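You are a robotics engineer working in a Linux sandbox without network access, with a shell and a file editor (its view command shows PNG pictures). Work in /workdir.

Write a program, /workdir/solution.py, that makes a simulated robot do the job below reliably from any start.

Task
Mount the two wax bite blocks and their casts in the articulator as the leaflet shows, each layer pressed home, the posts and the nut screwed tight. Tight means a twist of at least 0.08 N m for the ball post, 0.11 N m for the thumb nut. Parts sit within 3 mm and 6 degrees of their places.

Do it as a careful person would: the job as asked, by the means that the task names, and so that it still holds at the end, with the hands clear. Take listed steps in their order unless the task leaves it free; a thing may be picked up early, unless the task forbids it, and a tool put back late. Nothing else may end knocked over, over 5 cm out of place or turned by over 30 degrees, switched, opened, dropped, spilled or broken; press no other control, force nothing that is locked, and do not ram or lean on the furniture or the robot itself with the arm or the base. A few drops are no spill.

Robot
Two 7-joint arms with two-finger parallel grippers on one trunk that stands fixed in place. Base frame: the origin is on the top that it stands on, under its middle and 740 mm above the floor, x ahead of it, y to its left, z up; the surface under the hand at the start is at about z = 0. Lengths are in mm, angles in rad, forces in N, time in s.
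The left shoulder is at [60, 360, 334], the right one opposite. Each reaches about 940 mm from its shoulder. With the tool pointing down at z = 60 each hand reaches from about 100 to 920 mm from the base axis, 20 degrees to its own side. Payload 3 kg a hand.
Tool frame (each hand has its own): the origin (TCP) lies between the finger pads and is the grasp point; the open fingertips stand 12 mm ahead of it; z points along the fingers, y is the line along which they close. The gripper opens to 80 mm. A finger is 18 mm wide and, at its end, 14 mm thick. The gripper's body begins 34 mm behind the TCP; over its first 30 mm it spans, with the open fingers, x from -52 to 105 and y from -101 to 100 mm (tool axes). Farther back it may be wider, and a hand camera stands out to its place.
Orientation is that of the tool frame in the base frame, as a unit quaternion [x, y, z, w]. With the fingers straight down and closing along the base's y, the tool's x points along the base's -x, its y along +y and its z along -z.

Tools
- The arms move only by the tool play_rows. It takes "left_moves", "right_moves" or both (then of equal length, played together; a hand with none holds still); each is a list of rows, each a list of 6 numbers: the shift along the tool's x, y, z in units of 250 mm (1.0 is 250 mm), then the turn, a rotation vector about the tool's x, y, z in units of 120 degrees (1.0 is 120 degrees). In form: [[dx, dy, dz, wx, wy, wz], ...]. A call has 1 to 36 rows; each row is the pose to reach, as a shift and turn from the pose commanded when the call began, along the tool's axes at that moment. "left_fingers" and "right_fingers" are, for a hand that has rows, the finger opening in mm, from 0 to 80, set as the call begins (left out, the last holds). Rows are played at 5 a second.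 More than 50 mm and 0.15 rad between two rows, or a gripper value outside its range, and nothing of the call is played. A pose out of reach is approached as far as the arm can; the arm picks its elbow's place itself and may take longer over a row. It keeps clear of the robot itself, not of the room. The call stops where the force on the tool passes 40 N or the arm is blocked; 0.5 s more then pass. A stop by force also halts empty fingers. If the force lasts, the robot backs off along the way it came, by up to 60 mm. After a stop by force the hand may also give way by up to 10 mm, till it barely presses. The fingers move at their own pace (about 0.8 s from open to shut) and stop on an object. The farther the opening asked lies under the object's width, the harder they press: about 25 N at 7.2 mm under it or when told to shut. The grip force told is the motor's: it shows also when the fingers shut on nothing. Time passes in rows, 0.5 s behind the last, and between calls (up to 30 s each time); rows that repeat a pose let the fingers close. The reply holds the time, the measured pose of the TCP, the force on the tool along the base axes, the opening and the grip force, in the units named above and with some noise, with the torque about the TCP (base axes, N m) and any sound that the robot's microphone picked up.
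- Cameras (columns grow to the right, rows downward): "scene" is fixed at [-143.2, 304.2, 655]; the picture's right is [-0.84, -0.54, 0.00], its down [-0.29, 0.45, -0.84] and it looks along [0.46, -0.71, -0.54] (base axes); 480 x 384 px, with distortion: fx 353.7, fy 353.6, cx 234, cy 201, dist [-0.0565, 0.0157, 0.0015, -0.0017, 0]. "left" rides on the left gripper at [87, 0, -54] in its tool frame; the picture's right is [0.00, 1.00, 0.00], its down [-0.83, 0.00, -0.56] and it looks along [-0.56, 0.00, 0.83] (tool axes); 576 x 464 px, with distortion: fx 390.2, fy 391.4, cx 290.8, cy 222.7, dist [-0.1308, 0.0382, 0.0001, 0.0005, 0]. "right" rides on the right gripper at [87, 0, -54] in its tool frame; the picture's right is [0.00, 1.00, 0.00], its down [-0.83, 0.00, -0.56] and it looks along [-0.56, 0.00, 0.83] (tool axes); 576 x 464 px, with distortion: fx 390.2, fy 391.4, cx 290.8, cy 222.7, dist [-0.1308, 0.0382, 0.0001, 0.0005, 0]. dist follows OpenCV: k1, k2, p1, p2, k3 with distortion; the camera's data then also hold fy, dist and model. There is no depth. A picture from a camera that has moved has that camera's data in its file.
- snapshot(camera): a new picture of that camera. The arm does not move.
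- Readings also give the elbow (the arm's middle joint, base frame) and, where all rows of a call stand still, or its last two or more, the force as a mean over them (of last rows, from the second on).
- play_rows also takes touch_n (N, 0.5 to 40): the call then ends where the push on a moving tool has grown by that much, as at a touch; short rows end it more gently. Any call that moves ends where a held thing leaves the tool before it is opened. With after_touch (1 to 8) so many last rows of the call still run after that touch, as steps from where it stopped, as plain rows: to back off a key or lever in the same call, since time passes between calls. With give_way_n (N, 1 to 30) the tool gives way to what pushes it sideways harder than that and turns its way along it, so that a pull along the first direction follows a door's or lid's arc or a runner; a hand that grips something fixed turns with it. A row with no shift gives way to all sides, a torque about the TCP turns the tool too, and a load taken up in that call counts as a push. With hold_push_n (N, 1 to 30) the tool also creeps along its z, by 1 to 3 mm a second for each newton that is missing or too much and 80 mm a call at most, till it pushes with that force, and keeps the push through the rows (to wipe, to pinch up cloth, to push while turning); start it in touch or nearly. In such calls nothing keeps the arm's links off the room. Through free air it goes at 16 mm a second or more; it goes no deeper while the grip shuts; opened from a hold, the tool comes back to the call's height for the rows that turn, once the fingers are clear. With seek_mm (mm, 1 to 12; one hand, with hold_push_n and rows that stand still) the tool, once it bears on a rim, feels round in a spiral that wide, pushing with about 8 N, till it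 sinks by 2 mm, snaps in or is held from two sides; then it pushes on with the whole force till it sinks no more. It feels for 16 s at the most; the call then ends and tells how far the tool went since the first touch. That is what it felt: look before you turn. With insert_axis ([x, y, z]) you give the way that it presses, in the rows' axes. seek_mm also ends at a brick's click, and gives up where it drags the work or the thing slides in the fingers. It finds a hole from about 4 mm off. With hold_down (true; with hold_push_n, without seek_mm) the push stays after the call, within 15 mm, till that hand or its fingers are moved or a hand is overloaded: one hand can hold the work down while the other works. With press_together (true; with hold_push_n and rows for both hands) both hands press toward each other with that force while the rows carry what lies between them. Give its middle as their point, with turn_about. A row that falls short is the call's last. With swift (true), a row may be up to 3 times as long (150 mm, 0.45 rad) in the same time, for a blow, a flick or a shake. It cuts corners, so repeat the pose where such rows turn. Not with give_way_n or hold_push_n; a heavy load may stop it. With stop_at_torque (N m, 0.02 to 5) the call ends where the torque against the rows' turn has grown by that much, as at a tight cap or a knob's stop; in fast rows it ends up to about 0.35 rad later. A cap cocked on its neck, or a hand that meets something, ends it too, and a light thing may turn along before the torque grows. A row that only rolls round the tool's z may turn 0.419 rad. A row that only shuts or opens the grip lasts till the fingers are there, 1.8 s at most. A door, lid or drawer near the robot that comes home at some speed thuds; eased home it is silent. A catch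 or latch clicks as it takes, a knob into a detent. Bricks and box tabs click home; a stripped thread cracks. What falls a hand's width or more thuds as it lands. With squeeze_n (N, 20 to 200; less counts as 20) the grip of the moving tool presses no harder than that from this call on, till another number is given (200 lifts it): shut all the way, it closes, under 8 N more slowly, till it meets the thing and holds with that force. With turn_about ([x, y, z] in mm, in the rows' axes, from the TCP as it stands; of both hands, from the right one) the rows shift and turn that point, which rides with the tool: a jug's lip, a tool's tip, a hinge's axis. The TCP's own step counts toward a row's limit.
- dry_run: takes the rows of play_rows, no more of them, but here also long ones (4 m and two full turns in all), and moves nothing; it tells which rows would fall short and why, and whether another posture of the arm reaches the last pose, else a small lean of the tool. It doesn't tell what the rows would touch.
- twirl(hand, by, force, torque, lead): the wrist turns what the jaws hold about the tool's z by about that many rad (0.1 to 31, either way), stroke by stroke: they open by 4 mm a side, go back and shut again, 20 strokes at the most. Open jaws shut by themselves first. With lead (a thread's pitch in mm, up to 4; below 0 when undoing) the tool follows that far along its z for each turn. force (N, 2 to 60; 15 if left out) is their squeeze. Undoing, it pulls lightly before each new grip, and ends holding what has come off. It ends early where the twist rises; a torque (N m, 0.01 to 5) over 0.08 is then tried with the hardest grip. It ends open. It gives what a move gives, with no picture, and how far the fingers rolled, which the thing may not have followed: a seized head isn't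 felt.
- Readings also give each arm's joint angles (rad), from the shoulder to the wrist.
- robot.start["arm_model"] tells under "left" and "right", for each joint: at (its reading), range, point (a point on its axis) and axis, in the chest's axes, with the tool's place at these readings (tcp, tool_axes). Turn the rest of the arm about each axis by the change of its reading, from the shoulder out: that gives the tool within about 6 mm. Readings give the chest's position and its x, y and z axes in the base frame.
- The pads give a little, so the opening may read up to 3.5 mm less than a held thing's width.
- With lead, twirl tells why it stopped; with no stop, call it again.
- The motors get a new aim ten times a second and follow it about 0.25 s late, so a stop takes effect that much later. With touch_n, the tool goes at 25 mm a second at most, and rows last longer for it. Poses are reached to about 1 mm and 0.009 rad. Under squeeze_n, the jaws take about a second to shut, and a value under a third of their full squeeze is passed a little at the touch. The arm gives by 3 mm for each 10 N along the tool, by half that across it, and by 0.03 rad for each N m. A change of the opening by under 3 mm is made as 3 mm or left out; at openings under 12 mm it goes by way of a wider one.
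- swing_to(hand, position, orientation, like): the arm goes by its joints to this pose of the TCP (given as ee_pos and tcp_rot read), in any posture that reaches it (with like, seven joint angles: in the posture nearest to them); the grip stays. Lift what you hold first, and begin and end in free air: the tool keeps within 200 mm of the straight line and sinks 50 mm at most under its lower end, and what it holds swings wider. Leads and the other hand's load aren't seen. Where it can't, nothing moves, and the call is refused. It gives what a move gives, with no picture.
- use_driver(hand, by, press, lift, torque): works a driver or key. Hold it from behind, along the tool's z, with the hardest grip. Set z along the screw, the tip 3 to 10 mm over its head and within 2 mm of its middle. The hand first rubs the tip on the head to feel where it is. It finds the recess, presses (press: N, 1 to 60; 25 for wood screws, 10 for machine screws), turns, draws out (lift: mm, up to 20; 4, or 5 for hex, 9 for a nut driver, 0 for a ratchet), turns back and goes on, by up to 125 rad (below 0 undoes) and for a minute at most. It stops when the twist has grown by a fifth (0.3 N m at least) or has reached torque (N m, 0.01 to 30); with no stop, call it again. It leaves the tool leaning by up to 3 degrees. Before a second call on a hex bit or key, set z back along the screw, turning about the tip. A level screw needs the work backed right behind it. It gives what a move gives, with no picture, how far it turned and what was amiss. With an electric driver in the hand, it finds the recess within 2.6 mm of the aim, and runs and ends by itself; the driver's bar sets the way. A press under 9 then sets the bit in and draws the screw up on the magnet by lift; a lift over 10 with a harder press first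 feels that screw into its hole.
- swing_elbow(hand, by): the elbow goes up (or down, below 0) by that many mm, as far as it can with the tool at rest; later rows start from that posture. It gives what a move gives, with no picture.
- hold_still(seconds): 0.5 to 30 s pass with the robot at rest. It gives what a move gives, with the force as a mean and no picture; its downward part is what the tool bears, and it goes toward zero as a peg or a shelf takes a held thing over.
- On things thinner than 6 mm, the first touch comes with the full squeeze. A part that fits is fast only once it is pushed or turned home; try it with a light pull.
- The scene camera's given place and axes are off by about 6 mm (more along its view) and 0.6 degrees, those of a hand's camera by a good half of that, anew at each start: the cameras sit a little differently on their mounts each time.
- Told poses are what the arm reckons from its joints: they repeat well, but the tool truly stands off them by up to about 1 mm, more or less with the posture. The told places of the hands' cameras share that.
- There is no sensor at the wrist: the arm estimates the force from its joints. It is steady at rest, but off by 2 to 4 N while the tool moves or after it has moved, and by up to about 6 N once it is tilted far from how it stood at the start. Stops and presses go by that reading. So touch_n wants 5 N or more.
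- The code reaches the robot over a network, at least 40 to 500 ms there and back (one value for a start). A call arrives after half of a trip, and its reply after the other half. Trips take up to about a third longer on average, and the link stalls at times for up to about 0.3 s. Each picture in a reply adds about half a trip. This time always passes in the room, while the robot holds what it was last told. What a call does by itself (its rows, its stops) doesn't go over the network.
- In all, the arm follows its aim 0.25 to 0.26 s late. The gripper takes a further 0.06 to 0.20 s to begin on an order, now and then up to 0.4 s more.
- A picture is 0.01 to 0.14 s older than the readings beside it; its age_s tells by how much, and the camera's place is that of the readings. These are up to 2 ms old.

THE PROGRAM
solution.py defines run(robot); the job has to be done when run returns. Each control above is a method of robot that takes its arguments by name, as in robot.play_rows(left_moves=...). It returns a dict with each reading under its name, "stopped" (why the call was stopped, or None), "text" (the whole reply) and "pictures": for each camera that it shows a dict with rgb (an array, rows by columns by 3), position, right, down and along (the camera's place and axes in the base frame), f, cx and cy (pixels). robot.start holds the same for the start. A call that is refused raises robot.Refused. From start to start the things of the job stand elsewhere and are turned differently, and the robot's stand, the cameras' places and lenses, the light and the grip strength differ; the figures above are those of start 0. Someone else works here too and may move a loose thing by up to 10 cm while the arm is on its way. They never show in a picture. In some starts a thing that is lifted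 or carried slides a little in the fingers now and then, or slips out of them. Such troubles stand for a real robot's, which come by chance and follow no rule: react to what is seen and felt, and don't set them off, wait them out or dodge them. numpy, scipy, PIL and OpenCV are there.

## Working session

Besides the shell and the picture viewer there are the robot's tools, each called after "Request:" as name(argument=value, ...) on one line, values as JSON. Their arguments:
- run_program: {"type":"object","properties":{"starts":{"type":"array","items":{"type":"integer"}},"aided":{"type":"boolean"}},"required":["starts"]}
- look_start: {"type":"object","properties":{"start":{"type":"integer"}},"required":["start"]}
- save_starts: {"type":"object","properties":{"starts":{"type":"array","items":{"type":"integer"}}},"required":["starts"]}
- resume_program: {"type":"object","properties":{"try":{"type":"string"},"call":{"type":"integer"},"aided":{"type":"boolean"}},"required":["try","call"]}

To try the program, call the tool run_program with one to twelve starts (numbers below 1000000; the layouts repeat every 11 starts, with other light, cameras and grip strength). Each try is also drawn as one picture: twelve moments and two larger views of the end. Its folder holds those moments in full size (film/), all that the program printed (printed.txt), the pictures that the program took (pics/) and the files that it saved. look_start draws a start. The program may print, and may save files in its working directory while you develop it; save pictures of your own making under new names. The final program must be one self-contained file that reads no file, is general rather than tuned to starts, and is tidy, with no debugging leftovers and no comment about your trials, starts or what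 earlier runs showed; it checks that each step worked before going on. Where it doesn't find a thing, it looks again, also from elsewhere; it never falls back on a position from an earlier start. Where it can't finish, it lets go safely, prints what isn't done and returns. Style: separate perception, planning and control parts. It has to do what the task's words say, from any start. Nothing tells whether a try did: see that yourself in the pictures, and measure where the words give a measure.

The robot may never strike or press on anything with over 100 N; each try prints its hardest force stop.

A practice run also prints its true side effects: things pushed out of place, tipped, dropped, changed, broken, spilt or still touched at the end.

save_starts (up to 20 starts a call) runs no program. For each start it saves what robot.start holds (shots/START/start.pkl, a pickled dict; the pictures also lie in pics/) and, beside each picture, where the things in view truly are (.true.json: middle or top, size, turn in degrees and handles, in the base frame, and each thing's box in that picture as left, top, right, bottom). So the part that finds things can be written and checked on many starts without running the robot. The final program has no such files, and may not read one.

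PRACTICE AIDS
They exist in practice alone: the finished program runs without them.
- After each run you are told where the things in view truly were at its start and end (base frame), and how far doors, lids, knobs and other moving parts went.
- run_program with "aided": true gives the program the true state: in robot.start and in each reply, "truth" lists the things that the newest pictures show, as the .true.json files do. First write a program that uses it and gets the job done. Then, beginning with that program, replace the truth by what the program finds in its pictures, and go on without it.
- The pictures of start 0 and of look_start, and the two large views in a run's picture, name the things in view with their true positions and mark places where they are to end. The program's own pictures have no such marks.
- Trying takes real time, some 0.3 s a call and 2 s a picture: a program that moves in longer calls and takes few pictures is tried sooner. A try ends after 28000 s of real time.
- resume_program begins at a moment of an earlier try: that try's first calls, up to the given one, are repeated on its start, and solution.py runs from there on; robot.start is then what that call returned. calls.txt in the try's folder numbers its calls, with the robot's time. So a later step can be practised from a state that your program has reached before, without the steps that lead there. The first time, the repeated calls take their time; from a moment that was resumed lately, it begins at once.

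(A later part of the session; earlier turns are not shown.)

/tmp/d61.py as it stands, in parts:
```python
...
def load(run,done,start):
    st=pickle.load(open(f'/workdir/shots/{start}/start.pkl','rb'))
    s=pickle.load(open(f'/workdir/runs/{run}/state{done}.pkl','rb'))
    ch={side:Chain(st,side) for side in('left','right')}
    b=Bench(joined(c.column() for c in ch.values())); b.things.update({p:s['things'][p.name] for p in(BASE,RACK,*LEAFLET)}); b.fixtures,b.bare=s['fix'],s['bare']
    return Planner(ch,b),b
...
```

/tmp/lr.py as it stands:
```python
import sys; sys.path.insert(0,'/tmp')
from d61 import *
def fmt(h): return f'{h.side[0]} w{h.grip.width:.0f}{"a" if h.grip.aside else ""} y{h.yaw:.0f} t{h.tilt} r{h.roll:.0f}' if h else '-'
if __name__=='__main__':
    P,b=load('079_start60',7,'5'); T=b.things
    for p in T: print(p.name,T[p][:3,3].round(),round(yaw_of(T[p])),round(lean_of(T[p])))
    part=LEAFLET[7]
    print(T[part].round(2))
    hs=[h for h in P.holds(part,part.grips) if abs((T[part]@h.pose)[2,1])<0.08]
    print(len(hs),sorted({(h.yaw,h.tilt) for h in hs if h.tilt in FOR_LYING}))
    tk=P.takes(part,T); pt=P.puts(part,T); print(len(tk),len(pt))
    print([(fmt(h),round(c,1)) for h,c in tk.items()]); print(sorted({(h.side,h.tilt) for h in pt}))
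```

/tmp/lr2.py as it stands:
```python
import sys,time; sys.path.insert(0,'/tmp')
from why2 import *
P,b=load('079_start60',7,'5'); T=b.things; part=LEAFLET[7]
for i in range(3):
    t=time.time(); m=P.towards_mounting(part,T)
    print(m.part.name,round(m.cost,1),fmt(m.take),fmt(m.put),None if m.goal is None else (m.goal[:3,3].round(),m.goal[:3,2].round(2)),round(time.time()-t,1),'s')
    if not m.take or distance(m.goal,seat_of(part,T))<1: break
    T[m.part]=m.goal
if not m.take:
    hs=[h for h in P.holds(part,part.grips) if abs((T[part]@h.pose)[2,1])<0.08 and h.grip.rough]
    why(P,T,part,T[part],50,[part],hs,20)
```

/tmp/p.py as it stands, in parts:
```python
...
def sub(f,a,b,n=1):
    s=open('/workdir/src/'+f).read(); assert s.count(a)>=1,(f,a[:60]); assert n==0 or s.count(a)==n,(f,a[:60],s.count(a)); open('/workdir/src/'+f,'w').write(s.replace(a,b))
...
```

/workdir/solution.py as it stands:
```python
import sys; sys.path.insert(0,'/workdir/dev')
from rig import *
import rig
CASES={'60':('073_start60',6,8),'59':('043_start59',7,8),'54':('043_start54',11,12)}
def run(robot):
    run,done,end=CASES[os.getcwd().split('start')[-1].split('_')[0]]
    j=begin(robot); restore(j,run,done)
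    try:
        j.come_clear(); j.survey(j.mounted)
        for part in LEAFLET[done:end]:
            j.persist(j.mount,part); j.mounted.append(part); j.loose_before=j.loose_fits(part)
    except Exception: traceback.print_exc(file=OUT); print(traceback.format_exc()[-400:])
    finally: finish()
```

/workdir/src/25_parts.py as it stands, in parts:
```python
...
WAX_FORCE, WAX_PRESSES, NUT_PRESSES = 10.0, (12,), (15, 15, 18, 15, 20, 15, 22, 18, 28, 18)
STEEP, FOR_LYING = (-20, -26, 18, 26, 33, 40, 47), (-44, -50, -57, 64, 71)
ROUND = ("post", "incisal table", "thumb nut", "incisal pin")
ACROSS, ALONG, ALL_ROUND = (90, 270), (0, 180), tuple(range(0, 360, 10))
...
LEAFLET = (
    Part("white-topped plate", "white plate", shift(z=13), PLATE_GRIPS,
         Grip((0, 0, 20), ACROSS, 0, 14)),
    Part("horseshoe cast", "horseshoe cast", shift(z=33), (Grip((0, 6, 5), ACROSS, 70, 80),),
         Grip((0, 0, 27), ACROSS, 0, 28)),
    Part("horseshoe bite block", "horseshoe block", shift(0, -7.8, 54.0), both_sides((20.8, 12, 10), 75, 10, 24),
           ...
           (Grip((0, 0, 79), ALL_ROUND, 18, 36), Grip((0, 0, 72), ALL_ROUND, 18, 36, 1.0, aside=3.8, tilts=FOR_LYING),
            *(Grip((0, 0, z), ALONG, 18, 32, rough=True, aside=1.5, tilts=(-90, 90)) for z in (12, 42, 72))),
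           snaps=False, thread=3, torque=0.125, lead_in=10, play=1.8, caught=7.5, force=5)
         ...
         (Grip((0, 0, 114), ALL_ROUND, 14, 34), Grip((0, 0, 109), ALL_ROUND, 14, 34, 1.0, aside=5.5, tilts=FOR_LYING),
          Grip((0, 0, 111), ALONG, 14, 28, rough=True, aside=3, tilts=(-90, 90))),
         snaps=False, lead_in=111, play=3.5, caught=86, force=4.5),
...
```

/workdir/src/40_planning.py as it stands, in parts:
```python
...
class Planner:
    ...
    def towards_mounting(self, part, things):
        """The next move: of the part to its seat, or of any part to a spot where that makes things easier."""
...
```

```bash
cd /workdir; cat > /tmp/e1.py <<'E'
import sys; sys.path.insert(0,'/tmp')
from p import *
sub('25_parts.py','''rough=True, aside=1.5, tilts=(-90, 90)) for z in (12, 42, 72))),''','''rough=True, aside=2.2, tilts=CROSSWISE) for z in range(8, 80, 12))),''')
sub('25_parts.py','''rough=True, aside=3, tilts=(-90, 90))),''','''rough=True, aside=4, tilts=CROSSWISE)),''')
sub('25_parts.py','''STEEP, FOR_LYING = (-20, -26, 18, 26, 33, 40, 47), (-44, -50, -57, 64, 71)
''','''STEEP, FOR_LYING, CROSSWISE = (-20, -26, 18, 26, 33, 40, 47), (-44, -50, -57, 64, 71), (-75, -90, -105, 75, 90, 105)
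''')
E
python /tmp/e1.py; python /tmp/lr2.py; python - <<'E'
import sys; sys.path.insert(0,'/tmp')
import cProfile,pstats
from lr import *
P,b=load('079_start60',7,'5'); T=b.things; part=LEAFLET[7]
cProfile.run('P.towards_mounting(part,T)','/tmp/prof'); pstats.Stats('/tmp/prof').sort_stats('cumtime').print_stats(12)
E
```

```text
second ball post 5.5 l w18a y0 t-90 r0 l w18a y0 t-90 r0 (array([132., -43.,   9.]), array([ 0.14, -0.99,  0.  ])) 16.7 s
second ball post 2.9 l w18a y180 t71 r0 l w18a y120 t71 r0 (array([370., -99.,  12.]), array([0., 0., 1.])) 7.3 s
Sat Jan  2 03:17:44 2027    /tmp/prof

         6320845 function calls (6291028 primitive calls) in 20.224 seconds

   Ordered by: cumulative time
   List reduced from 270 to 12 due to restriction <12>

   ncalls  tottime  percall  cumtime  percall filename:lineno(function)
        1    0.000    0.000   20.241   20.241 {built-in method builtins.exec}
        1    0.000    0.000   20.241   20.241 <string>:1(<module>)
        1    0.000    0.000   20.241   20.241 /workdir/src/40_planning.py:379(towards_mounting)
       45    0.017    0.000   19.215    0.427 /workdir/src/40_planning.py:267(rate)
      196    0.082    0.000   17.889    0.091 /workdir/src/40_planning.py:159(stances)
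        2    0.000    0.000   12.045    6.022 /workdir/src/40_planning.py:284(puts)
        1    0.002    0.002   10.828   10.828 /workdir/src/40_planning.py:317(relay)
     7801    0.045    0.000    9.965    0.001 /workdir/src/40_planning.py:140(hand_gap)
    39026    4.024    0.000    9.506    0.000 /workdir/src/40_planning.py:103(box_gap)
       23    0.022    0.001    5.645    0.245 /workdir/src/40_planning.py:276(takes)
      529    0.808    0.002    5.130    0.010 /workdir/src/40_planning.py:38(solve)
      157    0.023    0.000    5.005    0.032 /workdir/src/40_planning.py:62(postures)
```

Request:
resume_program(try="073_start60", call=270, aided=true)

```text
start 60: the program ran to its end; ended at 1151 s after 209 calls; force stops 0; side effects: none; picture: runs/080_start60/film.png
truly, at the start (base frame, mm): articulator base middle [303.0, -149.0, 12.0], turned -89.0 degrees; articulator top arm middle [475.0, -162.0, 9.0], turned 0.0 degrees; incisal pin middle [372.0, -380.0, 69.0], turned -92.0 degrees; white-topped mounting plate middle [158.0, -69.0, 13.0], turned -94.0 degrees; horseshoe master cast middle [329.0, -21.0, 14.0], turned -93.0 degrees; horseshoe bite block middle [475.0, -29.0, 10.0], turned -77.0 degrees; palate bite block middle [164.0, -193.0, 10.0], turned -66.0 degrees; keyed master cast middle [314.0, -291.0, 13.0], turned -85.0 degrees; blue-topped mounting plate middle [464.0, -320.0, 19.0], turned -90.0 degrees; ball post middle [265.0, -376.0, 64.0], turned 88.0 degrees; ball post middle [320.0, -378.0, 64.0], turned 88.0 degrees; incisal table middle [373.0, 49.0, 7.0], turned 89.0 degrees; thumb nut middle [322.0, 63.0, 8.0], turned 86.0 degrees; orange towel middle [251.0, -583.0, 18.0], its own corners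 [[272.0, -569.0, 3.0], [321.0, -685.0, 12.0], [185.0, -613.0, 6.0], [235.0, -440.0, 3.0]], 34% lying open; bite leaflet middle [642.0, -160.0, 133.0], turned -90.0 degrees; post holder middle [320.0, -378.0, 17.0], turned -92.0 degrees
truly, at the end (base frame, mm): articulator base middle [304.0, -148.0, 12.0], turned -89.0 degrees; articulator top arm middle [475.0, -162.0, 9.0], turned 0.0 degrees; incisal pin middle [369.0, -380.0, 69.0], turned -92.0 degrees; white-topped mounting plate middle [309.0, -148.0, 26.0], turned -89.0 degrees; horseshoe master cast middle [308.0, -148.0, 47.0], turned -89.0 degrees; horseshoe bite block middle [303.0, -149.0, 64.0], turned -90.0 degrees; palate bite block middle [303.0, -148.0, 84.0], turned -90.0 degrees; keyed master cast middle [308.0, -148.0, 100.0], turned -89.0 degrees; blue-topped mounting plate middle [309.0, -148.0, 127.0], turned -89.0 degrees; ball post middle [372.0, -97.0, 71.0], turned -159.0 degrees; ball post middle [374.0, -197.0, 71.0], turned -141.0 degrees; incisal table middle [373.0, 49.0, 7.0], turned 89.0 degrees; thumb nut middle [322.0, 63.0, 8.0], turned 86.0 degrees; waxed lower denture middle [340.0, 130.0, 11.0], turned -84.0 degrees; bite leaflet middle [642.0, -160.0, 133.0], turned -90.0 degrees; knock-out disc middle [435.0, 130.0, 4.0], turned -90.0 degrees
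1150s 8 snaps 2 pops 0 thuds whip 0,-0,-0 y0 | horc 0,-0,-0 y0 | horb 1,-0,-1 y-1 | palb -0,-0,-0 y-1 | keyc 0,-0,-0 y0 | blup 0,-0,-1 y0 | posp 0,0,-0 | posp 0,-0,-0 | inct -196,135,-13 | topa 14,166,-120 y89 | thun -211,17,-136 | incp 233,124,-21 t7
```

```bash
cd /workdir; grep -v "     fit" runs/080_start60/trace.txt | cut -c1-220 | tail -42
```

```text
[216 0s] come_clear
[217 484s] survey (white-topped plate, horseshoe cast, horseshoe bite block, palate bite block, keyed cast, blue-topped plate)
[231 508s] ===== first ball post
[231 508s] towards_mounting first ball post . -> <first ball post 0.4 l w18 y270 t-14 r0 > l w18 y210 t-14 r0 @[ 371.8 -198.2   13.4  -88.9    0.1]>
[231 508s] take first ball post l w18 y270 t-14 r0
[239 548s]    grasp w=16.8 f=45.2
[244 563s] put_on l w18 y210 t-14 r0
[258 584s]    press over floor 11.5:-0(2) 10.3:-0(0) 9.2:-0(1) 8.1:0(1) 7.2:1(3) 7.0:4(1) 7.0:5(3) 7.0:10(4)
[259 585s] lower [ 372.7 -197.7  105.3  115.9  166.5] -> 3.96
[262 591s] inspect first ball post [  0.    0.1   3.6 -59.8   0.1]
[262 591s] tighten first ball post
[262 591s] turning first ball post . -> (l w18 y280 t0 r0, 80)
[267 599s] inspect first ball post [-0.3  0.4  3.5  0.   0. ]
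[296 761s]    ! fingers rolled: 0.384 | strokes: 2 | stopped: the twist at the wrist rose to the torque asked for
[299 766s] inspect first ball post [ 0.   0.5  1.5 -0.2  0.3]
[299 766s] TRUE whip 0,-0,-0 y0 | horc 0,-0,-0 y0 | horb 1,1,-1 y0 | palb 1,-0,-0 y0 | keyc 1,1,-0 y0 | blup 1,1,-1 y0 | posp 0,1,-0 loose 0
[299 766s] ===== second ball post
[299 766s] towards_mounting second ball post . -> <second ball post 5.4 l w18a y0 t-90 r0 > l w18a y0 t-90 r0 @[131.7 -42.6   9.2 -81.8  90. ]>
[299 766s] take second ball post l w18a y0 t-90 r0
[308 804s]    grasp w=16.8 f=44.9
[309 808s] set_down [131.7 -42.6   9.2 -81.8  90. ] l w18a y0 t-90 r0
[319 831s]    press over floor 7.2:1(1) 5.9:2(1) 5.1:3(1) 4.9:5(1)
[322 837s] towards_mounting second ball post . -> <second ball post 2.8 l w18a y180 t71 r0 > l w18a y120 t71 r0 @[370.4 -98.5  11.8 -88.6   0. ]>
[322 837s] take second ball post l w18a y180 t71 r0
[331 864s]    grasp w=16.4 f=44.6
[336 885s] put_on l w18a y120 t71 r0
[345 898s]    press over floor 11.9:1(1) 11.9:4(1) 11.9:7(2)
[346 900s] lower [377.4 -95.2 100.6  31.3 108.7] -> 8.88
[353 910s]    press over floor 11.9:0(0) 11.8:4(0) 11.8:8(1)
[354 911s] lower [375.9 -96.2 100.6  31.3 108.7] -> 8.78
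[361 921s]    press over floor 11.9:0(2) 11.8:3(2) 11.8:7(3)
[362 923s] lower [379.  -94.3 100.6  31.3 108.7] -> 8.78
[376 943s]    press over floor 12.0:0(1) 11.0:1(2) 9.9:0(1) 8.5:-1(2) 7.6:-0(2) 6.4:0(1) 4.8:-2(1) 4.8:2(4) 4.8:5(5) 4.8:7(3)
[377 944s] lower [375.8 -94.4 100.6  31.3 108.7] -> 1.78
[380 950s] inspect second ball post [ -0.4   0.1   0.3 -60.1   0.1]
[380 950s] tighten second ball post
[380 950s] turning second ball post . -> (l w18 y350 t0 r0, 60)
[385 958s] inspect second ball post [-0.5 -0.1  3.8 -0.   0.3]
[422 1145s]    ! fingers rolled: 0.733 | strokes: 2 | stopped: the twist at the wrist rose to the torque asked for
[425 1150s] inspect second ball post [-0.5 -0.   0.6  0.5  0.2]
[425 1150s] TRUE whip 0,-0,-0 y0 | horc 0,-0,-0 y0 | horb 1,-0,-1 y-1 | palb -0,-0,-0 y-1 | keyc 0,-0,-0 y0 | blup 0,-0,-1 y0 | posp 0,0,-0 | posp 0,-0,-0 loose 0
```

Request:
resume_program(try="043_start59", call=354, aided=true)

```text
start 59: the program ran to its end; ended at 1146 s after 135 calls; force stops 0; side effects: none; picture: runs/081_start59/film.png
truly, at the start (base frame, mm): articulator base middle [277.0, -470.0, 12.0], turned -87.0 degrees; articulator top arm middle [458.0, -461.0, 9.0], turned 0.0 degrees; incisal pin middle [285.0, -694.0, 69.0], turned -97.0 degrees; white-topped mounting plate middle [204.0, -323.0, 13.0], turned -98.0 degrees; horseshoe master cast middle [324.0, -325.0, 14.0], turned -96.0 degrees; horseshoe bite block middle [434.0, -307.0, 10.0], turned -80.0 degrees; palate bite block middle [193.0, -594.0, 10.0], turned -81.0 degrees; keyed master cast middle [312.0, -594.0, 13.0], turned -80.0 degrees; blue-topped mounting plate middle [396.0, -637.0, 19.0], turned -93.0 degrees; ball post middle [179.0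, -682.0, 64.0], turned 83.0 degrees; ball post middle [233.0, -688.0, 64.0], turned 83.0 degrees; incisal table middle [258.0, -246.0, 7.0], turned 82.0 degrees; thumb nut middle [311.0, -250.0, 8.0], turned 95.0 degrees; flask lid middle [490.0, -30.0, 6.0], turned -90.0 degrees; clamp spring middle [491.0, 90.0, 21.0], turned -90.0 degrees; wing nut middle [439.0, 90.0, 19.0], turned -90.0 degrees
truly, at the end (base frame, mm): articulator base middle [393.0, -479.0, 12.0], turned -92.0 degrees; articulator top arm middle [448.0, -231.0, 9.0], turned -90.0 degrees; incisal pin middle [284.0, -694.0, 69.0], turned -96.0 degrees; white-topped mounting plate middle [398.0, -479.0, 26.0], turned -93.0 degrees; horseshoe master cast middle [397.0, -479.0, 47.0], turned -92.0 degrees; horseshoe bite block middle [392.0, -480.0, 64.0], turned -91.0 degrees; palate bite block middle [392.0, -479.0, 84.0], turned -94.0 degrees; keyed master cast middle [398.0, -480.0, 100.0], turned -91.0 degrees; blue-topped mounting plate middle [399.0, -480.0, 127.0], turned -92.0 degrees; ball post middle [461.0, -531.0, 71.0], turned -163.0 degrees; ball post middle [464.0, -431.0, 71.0], turned -22.0 degrees; incisal table middle [258.0, -246.0, 7.0], turned 82.0 degrees; thumb nut middle [311.0, -250.0, 8.0], turned 95.0 degrees; bite leaflet middle [645.0, -452.0, 133.0], turned -89.0 degrees; knock-out disc middle [435.0, -170.0, 4.0], turned -90.0 degrees; waxed lower denture middle [341.0, -170.0, 11.0], turned -84.0 degrees
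1146s 7 snaps 1 pops 0 thuds whip -0,-0,0 y-1 | horc -0,-0,0 y0 | horb 1,-0,-1 y1 | palb -0,-0,0 y-2 | keyc 1,1,-0 y1 | blup 1,1,-0 y0 | posp -0,1,0 | posp -0,0,0 | inct -228,-80,-13 | topa -250,44,-120 y2 | thun -226,-95,-136 | incp 219,-38,-20 t4
```

Request:
resume_program(try="043_start54", call=759, aided=true)

```text
start 54: the program ran to its end; ended at 1831 s after 41 calls; force stops 0; side effects: none; picture: runs/082_start54/film.png
truly, at the start (base frame, mm): articulator base middle [285.0, -170.0, 12.0], turned -95.0 degrees; articulator top arm middle [475.0, -162.0, 9.0], turned 0.0 degrees; incisal pin middle [322.0, -382.0, 69.0], turned -93.0 degrees; white-topped mounting plate middle [161.0, -34.0, 13.0], turned -113.0 degrees; horseshoe master cast middle [328.0, -23.0, 14.0], turned -102.0 degrees; horseshoe bite block middle [452.0, -3.0, 10.0], turned -55.0 degrees; palate bite block middle [121.0, -184.0, 10.0], turned -102.0 degrees; keyed master cast middle [314.0, -301.0, 13.0], turned -87.0 degrees; blue-topped mounting plate middle [451.0, -325.0, 19.0], turned -113.0 degrees; ball post middle [216.0, -376.0, 64.0], turned 87.0 degrees; ball post middle [271.0, -379.0, 64.0], turned 87.0 degrees; incisal table middle [249.0, -38.0, 7.0], turned 57.0 degrees; thumb nut middle [327.0, 58.0, 8.0], turned 81.0 degrees; bite leaflet middle [648.0, -152.0, 133.0], turned -90.0 degrees; orange towel middle [251.0, -583.0, 18.0], its own corners [[272.0, -569.0, 3.0], [321.0, -685.0, 12.0], [185.0, -613.0, 6.0], [235.0, -440.0, 3.0]], 34% lying open; post holder middle [271.0, -379.0, 17.0], turned -93.0 degrees
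truly, at the end (base frame, mm): articulator top arm middle [408.0, -252.0, 9.0], turned -58.0 degrees; incisal pin middle [346.0, -444.0, 23.0], turned 18.0 degrees; blue-topped mounting plate middle [211.0, -308.0, 29.0], turned -58.0 degrees; orange towel middle [251.0, -583.0, 18.0], its own corners [[272.0, -569.0, 3.0], [321.0, -685.0, 12.0], [185.0, -613.0, 6.0], [235.0, -440.0, 3.0]], 34% lying open
7, in survey
    self.bench.survey(self.overview(260, -60), mounted)
    ~~~~~~~~~~~~~~~~~^^^^^^^^^^^^^^^^^^^^^^^^^^^^^^^^^^
  File "/workdir/src/35_survey.py", line 100, in survey
    base = self.find_stand(overview, BASE, union_mesh(built))
  File "/workdir/src/35_survey.py", line 117, in find_stand
    raise NotFound(f"not found: the {part.name}")
core.NotFound: not found: the articulator base

1830s 11 snaps 5 pops 0 thuds whip -1,0,0 y0 | horc -1,0,0 y0 | horb 0,-0,0 y3 | palb 101,-54,-78 y27 t94 | keyc 107,-74,-89 y27 t94 | blup 119,-98,-112 y27 t94 | posp -1,1,0 | posp -0,1,0 | inct 1,1,0 | topa 80,106,-120 y27 t180 | thun -96,-292,-142 t90 | incp 267,93,-28 t105
```

```bash
cd /workdir; grep -v "     fit" runs/082_start54/trace.txt | cut -c1-200 | head -12; grep -v "     fit" runs/043_start54/trace.txt | cut -c1-220 | grep -n -A60 "===== thumb nut" | cut -c1-200 | tail -70
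```

```text
[680 0s] come_clear
[680 0s] survey (white-topped plate, horseshoe cast, horseshoe bite block, palate bite block, keyed cast, blue-topped plate, first ball post, second ball post, incisal table, top arm, thumb nut)
[693 1774s] SETBACK not found: the articulator base
[707 1802s] SETBACK not found: the articulator base
[721 1830s] SETBACK not found: the articulator base
Traceback (most recent call last):
  File "solution.py", line 9, in run
    j.come_clear(); j.survey(j.mounted)
                    ~~~~~~~~^^^^^^^^^^^
  File "/workdir/dev/rig.py", line 24, in g
    o=f(self,*a,**k)
  File "/workdir/src/60_job.py", line 127, in survey
136:[505 1222s] ===== thumb nut
137-[505 1222s] towards_mounting thumb nut . -> <thumb nut 0.0 l w26 y270 t0 r0 > l w26 y210 t0 r0 @[ 287.1 -170.5  138.1  -93.5    0. ]>
138-[505 1222s] take thumb nut l w26 y270 t0 r0
139-[513 1246s]    grasp w=24.6 f=37.7
140-[517 1257s] put_on l w26 y210 t0 r0
141-[528 1274s]    press over floor 12.5:1(2) 10.1:-3(2) 9.9:-1(2) 9.8:3(2) 9.7:5(1) 9.7:7(0)
142-[529 1276s] lower [ 286.7 -170.1  154.9  108.9  179.6] -> 6.68
143-[532 1281s] inspect thumb nut [  0.   -0.4   6.8 -58.7   0.2]
144-[532 1281s] tighten thumb nut
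145-[532 1281s] turning thumb nut . -> (l w26 y290 t0 r0, 80)
146-[535 1286s] inspect thumb nut [-0.3 -0.5  6.5 -0.   0.5]
147-[539 1296s]    grasp w=24.6 f=18.3
148-[544 1313s]    grasp w=24.6 f=17.9
149-[549 1329s]    grasp w=25.3 f=18.3
150-[554 1345s]    grasp w=25.3 f=17.5
151-[559 1362s]    grasp w=24.6 f=18.3
152-[561 1368s]    ! heard: pop | fingers rolled: 1.047 | strokes: 1 | stopped: it has come off its thread and is still held
153-[562 1370s]    ! heard: snap
154-[565 1376s]    grasp w=25.1 f=38.3
155-[569 1382s]    ! heard: pop, pop, pop, snap
156-[569 1382s]    press over floor 2.8:4(2) 2.7:7(2) 2.6:9(1) 0.8:11(1)
157-[570 1384s]    ! heard: snap, snap
158-[572 1387s] rock_home left [ 286.1 -170.5  159.4 -153.4  180. ] 80 -> 10
159-[575 1394s]    grasp w=23.7 f=18.4
160-[580 1411s]    grasp w=24.8 f=17.8
161-[585 1427s]    grasp w=24.6 f=18.2
162-[590 1444s]    grasp w=24.6 f=18.9
163-[595 1461s]    grasp w=24.6 f=18.8
164-[600 1478s]    grasp w=24.6 f=18.4
165-[605 1495s]    grasp w=24.6 f=18.4
166-[610 1511s]    grasp w=24.6 f=17.9
167-[615 1528s]    grasp w=24.6 f=18.1
168-[620 1544s]    grasp w=24.6 f=18.5
169-[625 1561s]    grasp w=24.6 f=18.2
170-[630 1578s]    grasp w=24.6 f=18.0
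171-[635 1594s]    grasp w=24.6 f=17.6
172-[640 1611s]    grasp w=24.6 f=18.3
173-[645 1627s]    grasp w=24.6 f=18.5
174-[650 1643s]    grasp w=24.8 f=17.8
175-[655 1660s]    grasp w=24.6 f=17.7
176-[660 1676s]    grasp w=24.8 f=18.2
177-[665 1693s]    grasp w=24.6 f=18.0
178-[670 1709s]    grasp w=24.6 f=16.3
179-[675 1726s]    grasp w=24.6 f=18.5
180-[677 1740s]    ! fingers rolled: 0.209 | strokes: 2 | stopped: the twist at the wrist rose to the torque asked for
181-[680 1745s] inspect thumb nut [-0.9  0.8  1.  -0.5  2.1]
182-[680 1745s] TRUE whip -0,-0,-0 y0 | horc -0,-1,-0 y0 | horb -1,-0,-1 y-4 t1 | palb 0,-0,-0 y-1 t1 | keyc -0,-0,-0 y-4 t1 | blup -0,-1,-1 y-4 t1 | posp 0,-0,-0 | posp 0,0,-0 | inct -1,-0,-0 | topa 
183-[680 1745s] ===== incisal pin
184-[680 1745s] towards_mounting incisal pin . -> <incisal pin 0.0 l w14 y30 t0 r0 > l w14 y200 t0 r0 @[ 218.7 -167.8   25.4  -93.     0. ]>
185-[680 1745s] take incisal pin l w14 y30 t0 r0
186-[687 1769s]    grasp w=13.1 f=38.3
187-[692 1781s] put_on l w14 y200 t0 r0
188-[699 1793s]    press over floor 8.8:3(0) 8.8:5(0)
189-[700 1794s] lower [ 217.5 -162.9  147.5    0.7  178.8] -> 110.42
190-[708 1805s]    press over floor 8.3:1(1) 8.2:4(1)
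191-[709 1807s] lower [ 217.8 -162.6  147.4   -5.3  179. ] -> 110.32
192-[717 1818s]    press over floor 8.4:1(0) 8.2:4(0)
193-[718 1820s] lower [ 217.8 -162.1  147.2  -74.   179.3] -> 110.18
194-[719 1821s] SETBACK the incisal pin does not go down onto its seat
195-[719 1821s] come_clear
196-[720 1828s] set_down [ 326.9 -385.1    2.6   87.2    0. ] l w14 y30 t0 r0
```

View /workdir/runs/082_start54/film.png

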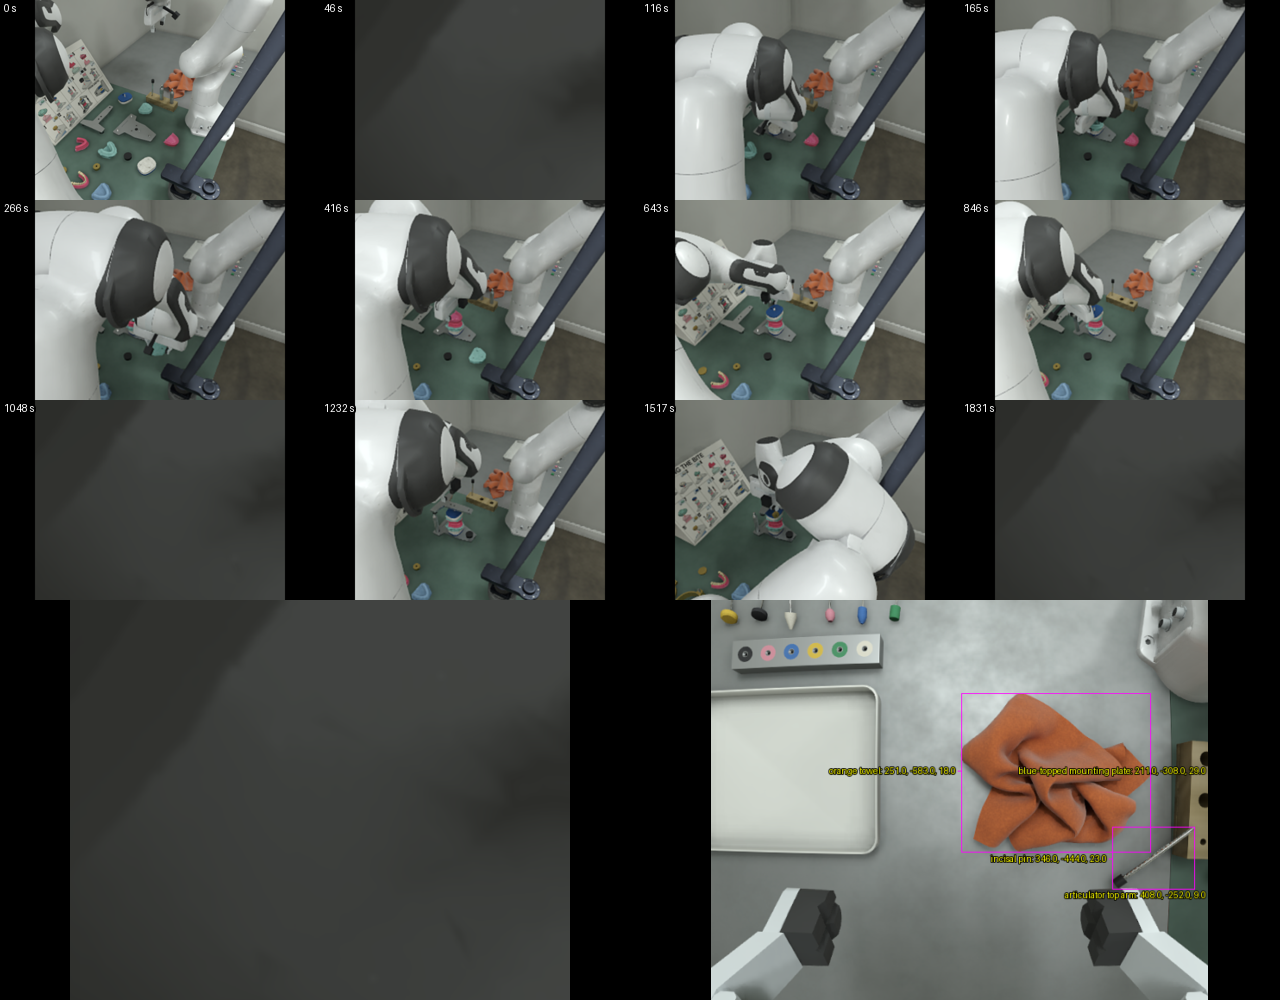

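```bash
cd /workdir; cat > dev/build.sh <<'E'
cd /workdir; cat src/*.py > solution.py; python -c "import ast;ast.parse(open('solution.py').read())"; wc solution.py
E
sh dev/build.sh; sed -n 1,40p solution.py; python -m pyflakes solution.py 2>&1 | head; awk 'length>130' solution.py | wc -l; cat /tmp/snd.py
```

```text
  2065  12097 103470 solution.py
import contextlib
import functools
import itertools
import re
from dataclasses import dataclass, field, replace

import cv2
import numpy as np
from scipy.interpolate import CubicSpline
from scipy.ndimage import gaussian_filter1d, maximum_filter1d
from scipy.spatial.distance import cdist
from scipy.spatial.transform import Rotation


# ----------------------------------------------------------------------------------------------
# Geometry. Poses are 4 x 4 matrices, lengths are in mm, angles in degrees unless said otherwise.
# ----------------------------------------------------------------------------------------------

def pose_of(position=(0, 0, 0), rotation=None):
    pose = np.eye(4)
    pose[:3, 3] = position
    if rotation is not None:
        pose[:3, :3] = rotation
    return pose


def shift(x=0.0, y=0.0, z=0.0):
    return pose_of((x, y, z))


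NOWHERE = shift(1e4)


def spin(vector):
    """Rotation matrix of a rotation vector in rad."""
    return cv2.Rodrigues(np.asarray(vector, float))[0]


def spin_of(rotation):
    return Rotation.from_matrix(rotation[:3, :3]).as_rotvec()
python3.13: No module named pyflakes
5
import sys,re,glob
for pat in sys.argv[1:]:
  for d in sorted(glob.glob(f'/workdir/runs/{pat}*')):
    try: L=open(d+'/trace.txt').read().splitlines()
    except: continue
    out=[];
    for l in L:
        m=re.search(r'===== (.*)',l)
        if m: out.append('\n   '+''.join(w[0] for w in m.group(1).split())+':' if 0 else ' |'+m.group(1).split()[0][:3]+m.group(1).split()[-1][0]+':')
        if 'press_home' in l and 0: out.append('H')
        if 'press over floor' in l:
            f=[int(x) for x in re.findall(r':(-?\d+)\(',l)]; out.append(f'[{max(f)}]')
        if 'heard' in l: out.append(''.join({'snap':'s','pop':'P','thud':'T','crack':'C'}[w] for w in re.findall('snap|pop|thud|crack',l.split('heard')[1])))
        if 'SETBACK' in l: out.append('!')
    print(d.split('/')[-1][:11],''.join(out)[:330])
```

Request:
run_program(starts=[100,101])

```text
start 100: the program ran to its end; ended at 525 s after 231 calls; force stops 0; side effects: none; picture: runs/083_start100/film.png
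truly, at the start (base frame, mm): articulator base middle [254.0, -170.0, 12.0], turned -93.0 degrees; articulator top arm middle [475.0, -162.0, 9.0], turned 0.0 degrees; incisal pin middle [399.0, -375.0, 69.0], turned -78.0 degrees; white-topped mounting plate middle [216.0, -39.0, 13.0], turned -92.0 degrees; horseshoe master cast middle [317.0, -34.0, 14.0], turned -95.0 degrees; horseshoe bite block middle [418.0, -25.0, 10.0], turned -84.0 degrees; palate bite block middle [205.0, -299.0, 10.0], turned -110.0 degrees; keyed master cast middle [321.0, -295.0, 13.0], turned -88.0 degrees; blue-topped mounting plate middle [410.0, -295.0, 19.0], turned -89.0 degrees; ball post middle [295.0, -397.0, 64.0], turned 102.0 degrees; ball post middle [349.0, -386.0, 64.0], turned 102.0 degrees; incisal table middle [150.0, 20.0, 7.0], turned 93.0 degrees; thumb nut middle [430.0, 44.0, 8.0], turned 108.0 degrees; bite leaflet middle [642.0, -160.0, 133.0], turned -90.0 degrees; post holder middle [349.0, -386.0, 17.0], turned -78.0 degrees; orange towel middle [251.0, -583.0, 18.0], its own corners [[272.0, -569.0, 3.0], [321.0, -685.0, 12.0], [185.0, -613.0, 6.0], [235.0, -440.0, 3.0]], 34% lying open
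truly, at the end (base frame, mm): articulator base middle [254.0, -170.0, 12.0], turned -93.0 degrees; articulator top arm middle [475.0, -162.0, 9.0], turned 0.0 degrees; incisal pin middle [399.0, -375.0, 69.0], turned -78.0 degrees; white-topped mounting plate middle [259.0, -171.0, 26.0], turned -93.0 degrees; horseshoe master cast middle [258.0, -170.0, 47.0], turned -93.0 degrees; horseshoe bite block middle [252.0, -170.0, 64.0], turned -93.0 degrees; palate bite block middle [187.0, -377.0, 10.0], turned -118.0 degrees; keyed master cast middle [321.0, -295.0, 13.0], turned -88.0 degrees; blue-topped mounting plate middle [410.0, -295.0, 19.0], turned -89.0 degrees; ball post middle [295.0, -397.0, 64.0], turned 102.0 degrees; ball post middle [349.0, -386.0, 64.0], turned 102.0 degrees; thumb nut middle [430.0, 44.0, 8.0], turned 108.0 degrees
Trying again: the palate bite block is not where it was.
Trying again: there is no room to take the palate bite block and put it on.
Trying again: there is no room to take the palate bite block and put it on.
Trying again: there is no room to take the palate bite block and put it on.
Trying again: there is no room to take the palate bite block and put it on.
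Trying again: there is no room to take the palate bite block and put it on.
Trying again: there is no room to take the palate bite block and put it on.
Stopped: there is no room to take the palate bite block and put it on. Not done: palate bite block, keyed cast, blue-topped plate, first ball post, second ball post, incisal table, top arm, thumb nut, incisal pin.

start 101: the program ran to its end; ended at 1685 s after 715 calls; force stops 0; side effects: none; picture: runs/083_start101/film.png
truly, at the start (base frame, mm): articulator base middle [259.0, -172.0, 12.0], turned -89.0 degrees; articulator top arm middle [475.0, -162.0, 9.0], turned 0.0 degrees; incisal pin middle [359.0, -383.0, 69.0], turned -85.0 degrees; white-topped mounting plate middle [151.0, -41.0, 13.0], turned -83.0 degrees; horseshoe master cast middle [329.0, -13.0, 14.0], turned -83.0 degrees; horseshoe bite block middle [450.0, -10.0, 10.0], turned -72.0 degrees; palate bite block middle [179.0, -301.0, 10.0], turned -105.0 degrees; keyed master cast middle [315.0, -300.0, 13.0], turned -74.0 degrees; blue-topped mounting plate middle [469.0, -296.0, 19.0], turned -90.0 degrees; ball post middle [252.0, -393.0, 64.0], turned 95.0 degrees; ball post middle [307.0, -387.0, 64.0], turned 95.0 degrees; incisal table middle [250.0, 11.0, 7.0], turned 70.0 degrees; thumb nut middle [364.0, 63.0, 8.0], turned 88.0 degrees; orange towel middle [251.0, -583.0, 18.0], its own corners [[272.0, -569.0, 3.0], [321.0, -685.0, 12.0], [185.0, -613.0, 6.0], [235.0, -440.0, 3.0]], 34% lying open; bite leaflet middle [648.0, -182.0, 133.0], turned -89.0 degrees; post holder middle [307.0, -387.0, 17.0], turned -85.0 degrees
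truly, at the end (base frame, mm): articulator base middle [260.0, -171.0, 12.0], turned -88.0 degrees; articulator top arm middle [262.0, -172.0, 128.0], turned -87.0 degrees; incisal pin middle [197.0, -174.0, 90.0], turned -59.0 degrees; white-topped mounting plate middle [265.0, -170.0, 26.0], turned -88.0 degrees; horseshoe master cast middle [264.0, -170.0, 47.0], turned -88.0 degrees; horseshoe bite block middle [259.0, -170.0, 64.0], turned -90.0 degrees; palate bite block middle [259.0, -170.0, 85.0], turned -91.0 degrees; keyed master cast middle [264.0, -171.0, 101.0], turned -90.0 degrees; blue-topped mounting plate middle [265.0, -171.0, 127.0], turned -90.0 degrees; ball post middle [331.0, -218.0, 71.0], turned -4.0 degrees; ball post middle [328.0, -118.0, 71.0], turned -40.0 degrees; incisal table middle [197.0, -172.0, 20.0], turned 2.0 degrees; thumb nut middle [265.0, -171.0, 144.0], turned 161.0 degrees
The articulator is assembled.
```

```bash
cd /workdir; ls runs | tail -5; ls runs/083_start100; tail -5 runs/083_start100/calls.txt | cut -c1-200; ls runs/083_start100/pics | tail -12; sed -n 1,119p src/33_detect.py
```

```text
080_start60
081_start59
082_start54
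083_start100
083_start101
calls.txt
film
film.png
pics
printed.txt
solution.py
226 500.1 s swing_to
227 500.4 s snapshot
228 503.1 s swing_to
229 503.4 s snapshot
230 525.3 s swing_to
255_left.json
255_left.png
257_left.json
257_left.png
259_left.json
259_left.png
262_right.json
262_right.png
264_right.json
264_right.png
266_right.json
266_right.png


# ----------------------------------------------------------------------------------------------
# Perception, part 2: finding the parts by their colours and shapes
# ----------------------------------------------------------------------------------------------

# Logarithms of red over green and of blue over green, counted from those of the mat.
HUES = {"mat": (0, 0), "grey": (0.16, 0.08), "teal": (-0.085, 0.05), "wax": (0.88, 0.32), "blue": (-0.29, 0.51),
        "brass": (0.29, -0.4), "wood": (0.26, -0.15), "stone": (-0.03, 0.25), "orange": (0.9, -0.4)}
# The height at which each part shows its outline from above, and its hues.
LOOKS = {"base": (10, "grey"), "top arm": (14, "grey"), "white plate": (18, "grey"), "incisal table": (10, "grey"),
         "horseshoe cast": (14, "teal"), "keyed cast": (17, "teal"), "horseshoe block": (8, "wax"),
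         "palate block": (14, "wax"), "blue plate": (20, "blue"), "thumb nut": (11, "brass", "wood"), "rack": (30, "wood")}
KIT_RADIUS = 480.0
CELL = 2.0
GRID = np.stack(np.meshgrid(np.arange(0, 640, CELL), np.arange(-900, 900, CELL), indexing="ij"), -1)


def hue_of(view):
    red, green, blue = np.log(cv2.GaussianBlur(view.rgb, (0, 0), 1.2) + 6).transpose(2, 0, 1)
    return np.dstack([red - green, blue - green])


def mat_hue(views):
    """The hue in which one camera shows the mat: the commonest among the greenest third of its pictures."""
    hues = np.vstack([hue_of(view)[::4, ::4].reshape(-1, 2) for view in views])
    centre = np.median(hues[hues[:, 0] < np.quantile(hues[:, 0], 0.33)], axis=0)
    for _ in range(8):
        centre = hues[np.linalg.norm(hues - centre, axis=1) < 0.06].mean(0)
    return centre


def filled(size, triangles):
    mask = np.zeros(size[::-1], np.uint8)
    for triangle in np.rint(triangles * 4).astype(np.int32):
        cv2.fillConvexPoly(mask, triangle, 1, shift=2)
    return mask


def silhouette(view, mesh, pose):
    return filled(view.size, view.project(apply(pose, mesh.points))[mesh.faces])


def disc(radius):
    return cv2.getStructuringElement(cv2.MORPH_ELLIPSE, (2 * int(radius) + 1,) * 2)


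def own_fingers(view):
    return finger_mesh(view.opening), view.tool


def radius_of(mesh):
    return float(np.linalg.norm(mesh.points[:, :2], axis=1).max())


def best_places(mesh, inner, outer, yaws, count, near):
    """The (match, pose) pairs where the mesh's outline best covers one map of the grid and is ringed by another."""
    middle, matches = int(radius_of(mesh) / CELL) + 6, []
    inner, outer = np.nan_to_num(inner, nan=0.4), np.nan_to_num(outer, nan=0.4)
    for yaw in yaws:
        corners = apply(turn("z", yaw), mesh.points)[:, 1::-1] / CELL + middle
        shape = filled((2 * middle + 1,) * 2, corners[mesh.faces])
        core, rim = cv2.erode(shape, disc(1)), cv2.dilate(shape, disc(4)) - cv2.dilate(shape, disc(1))
        matches.append(cv2.filter2D(inner, -1, core / core.sum()) * cv2.filter2D(outer, -1, rim / rim.sum()))
    best, index, found = np.max(matches, 0), np.argmax(matches, 0), []
    if near is not None:
        best[np.linalg.norm(GRID - near[:2, 3], axis=-1) > KIT_RADIUS] = 0
    while len(found) < count and best.max() > 0.35:
        cell = np.unravel_index(best.argmax(), best.shape)
        found.append((float(best[cell]), shift(*GRID[cell]) @ turn("z", yaws[index[cell]])))
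        best[np.linalg.norm(GRID - GRID[cell], axis=-1) < 40] = 0
    return found


class Overview:
    """Pictures from above, as (view, hue of the mat in it), and what they tell about each cell of the grid."""

    def __init__(self, shots):
        self.views, self.shares, self.unhidden = [view for view, _ in shots], [], []
        for view, mat in shots:
            misfit = ((hue_of(view)[:, :, None] - mat - list(HUES.values())) ** 2).sum(-1)
            shares = np.exp(-(misfit - misfit.min(-1, keepdims=True)) / 0.003)
            shares = (shares / shares.sum(-1, keepdims=True)).astype(np.float32)
            self.shares.append(dict(zip(HUES, shares.transpose(2, 0, 1))))
            self.unhidden.append(1 - cv2.dilate(silhouette(view, *own_fingers(view)), disc(12)).astype(np.float32))

    def plan(self, images, z):
        """One image for each view, laid onto the plane at this height with the steepest view on top; NaN where unseen."""
        points, total, weights = np.dstack([GRID, np.full(GRID.shape[:2], z)]), 0, 0
        for view, image, unhidden in zip(self.views, images, self.unhidden):
            pixels = view.project(points)
            weight = view.inside(pixels) * sample(unhidden, pixels) * unit(view.camera[:3, 3] - points)[..., 2] ** 24
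            total, weights = total + weight * sample(image, pixels), weights + weight
        return (total / np.where(weights > 1e-12, weights, np.nan)).astype(np.float32)

    def guesses(self, kind, near=None):
        """The (match, pose) pairs where a patch of the part's hue and outline lies on the mat."""
        z, *hues = LOOKS[kind]
        own = self.plan([sum(shares[hue] for hue in hues) for shares in self.shares], z)
        mat = self.plan([shares["mat"] for shares in self.shares], z)
        return best_places(MESHES[kind], own, (1 - own + mat) / 2, range(0, 1 if kind in ROUND else 360, 10), 3, near)

    def rod_guesses(self, kind, near):
        """The (match, pose) pairs where something of the outline of a fallen rod lies on the mat."""
        mesh = Mesh(*[apply(LYING[kind], loft) for loft in MESHES[kind].lofts])
        mat = self.plan([shares["mat"] for shares in self.shares], LYING[kind][2, 3])
        places = best_places(mesh, 1 - mat, mat, range(0, 360, 4), 3, near)
        return [(match, place @ turn("z", yaw) @ LYING[kind]) for match, place in places if match > 0.7 for yaw in (0, 180)]

    def fit(self, mesh, guess, doubt, frame=None, hiders=()):
        """Fit a mesh in the views that look down on it most steeply."""
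        views = [view for view in self.views if view.inside(view.project(guess[:3, 3]), 10)]
        views.sort(key=lambda view: unit(guess[:3, 3] - view.camera[:3, 3])[2])
        return fit_edges([(view, mesh, [own_fingers(view), *hiders]) for view in views[:2]], guess, doubt, frame)

    def mat(self, bodies):
        """The share of bare mat in each cell, if these (mesh, pose) bodies were taken away."""
        covers = [cv2.dilate(sum(silhouette(view, *body) for body in bodies), disc(6)) > 0 for view in self.views]
        return self.plan([np.maximum(shares["mat"], cover) for shares, cover in zip(self.shares, covers)], 0)
```

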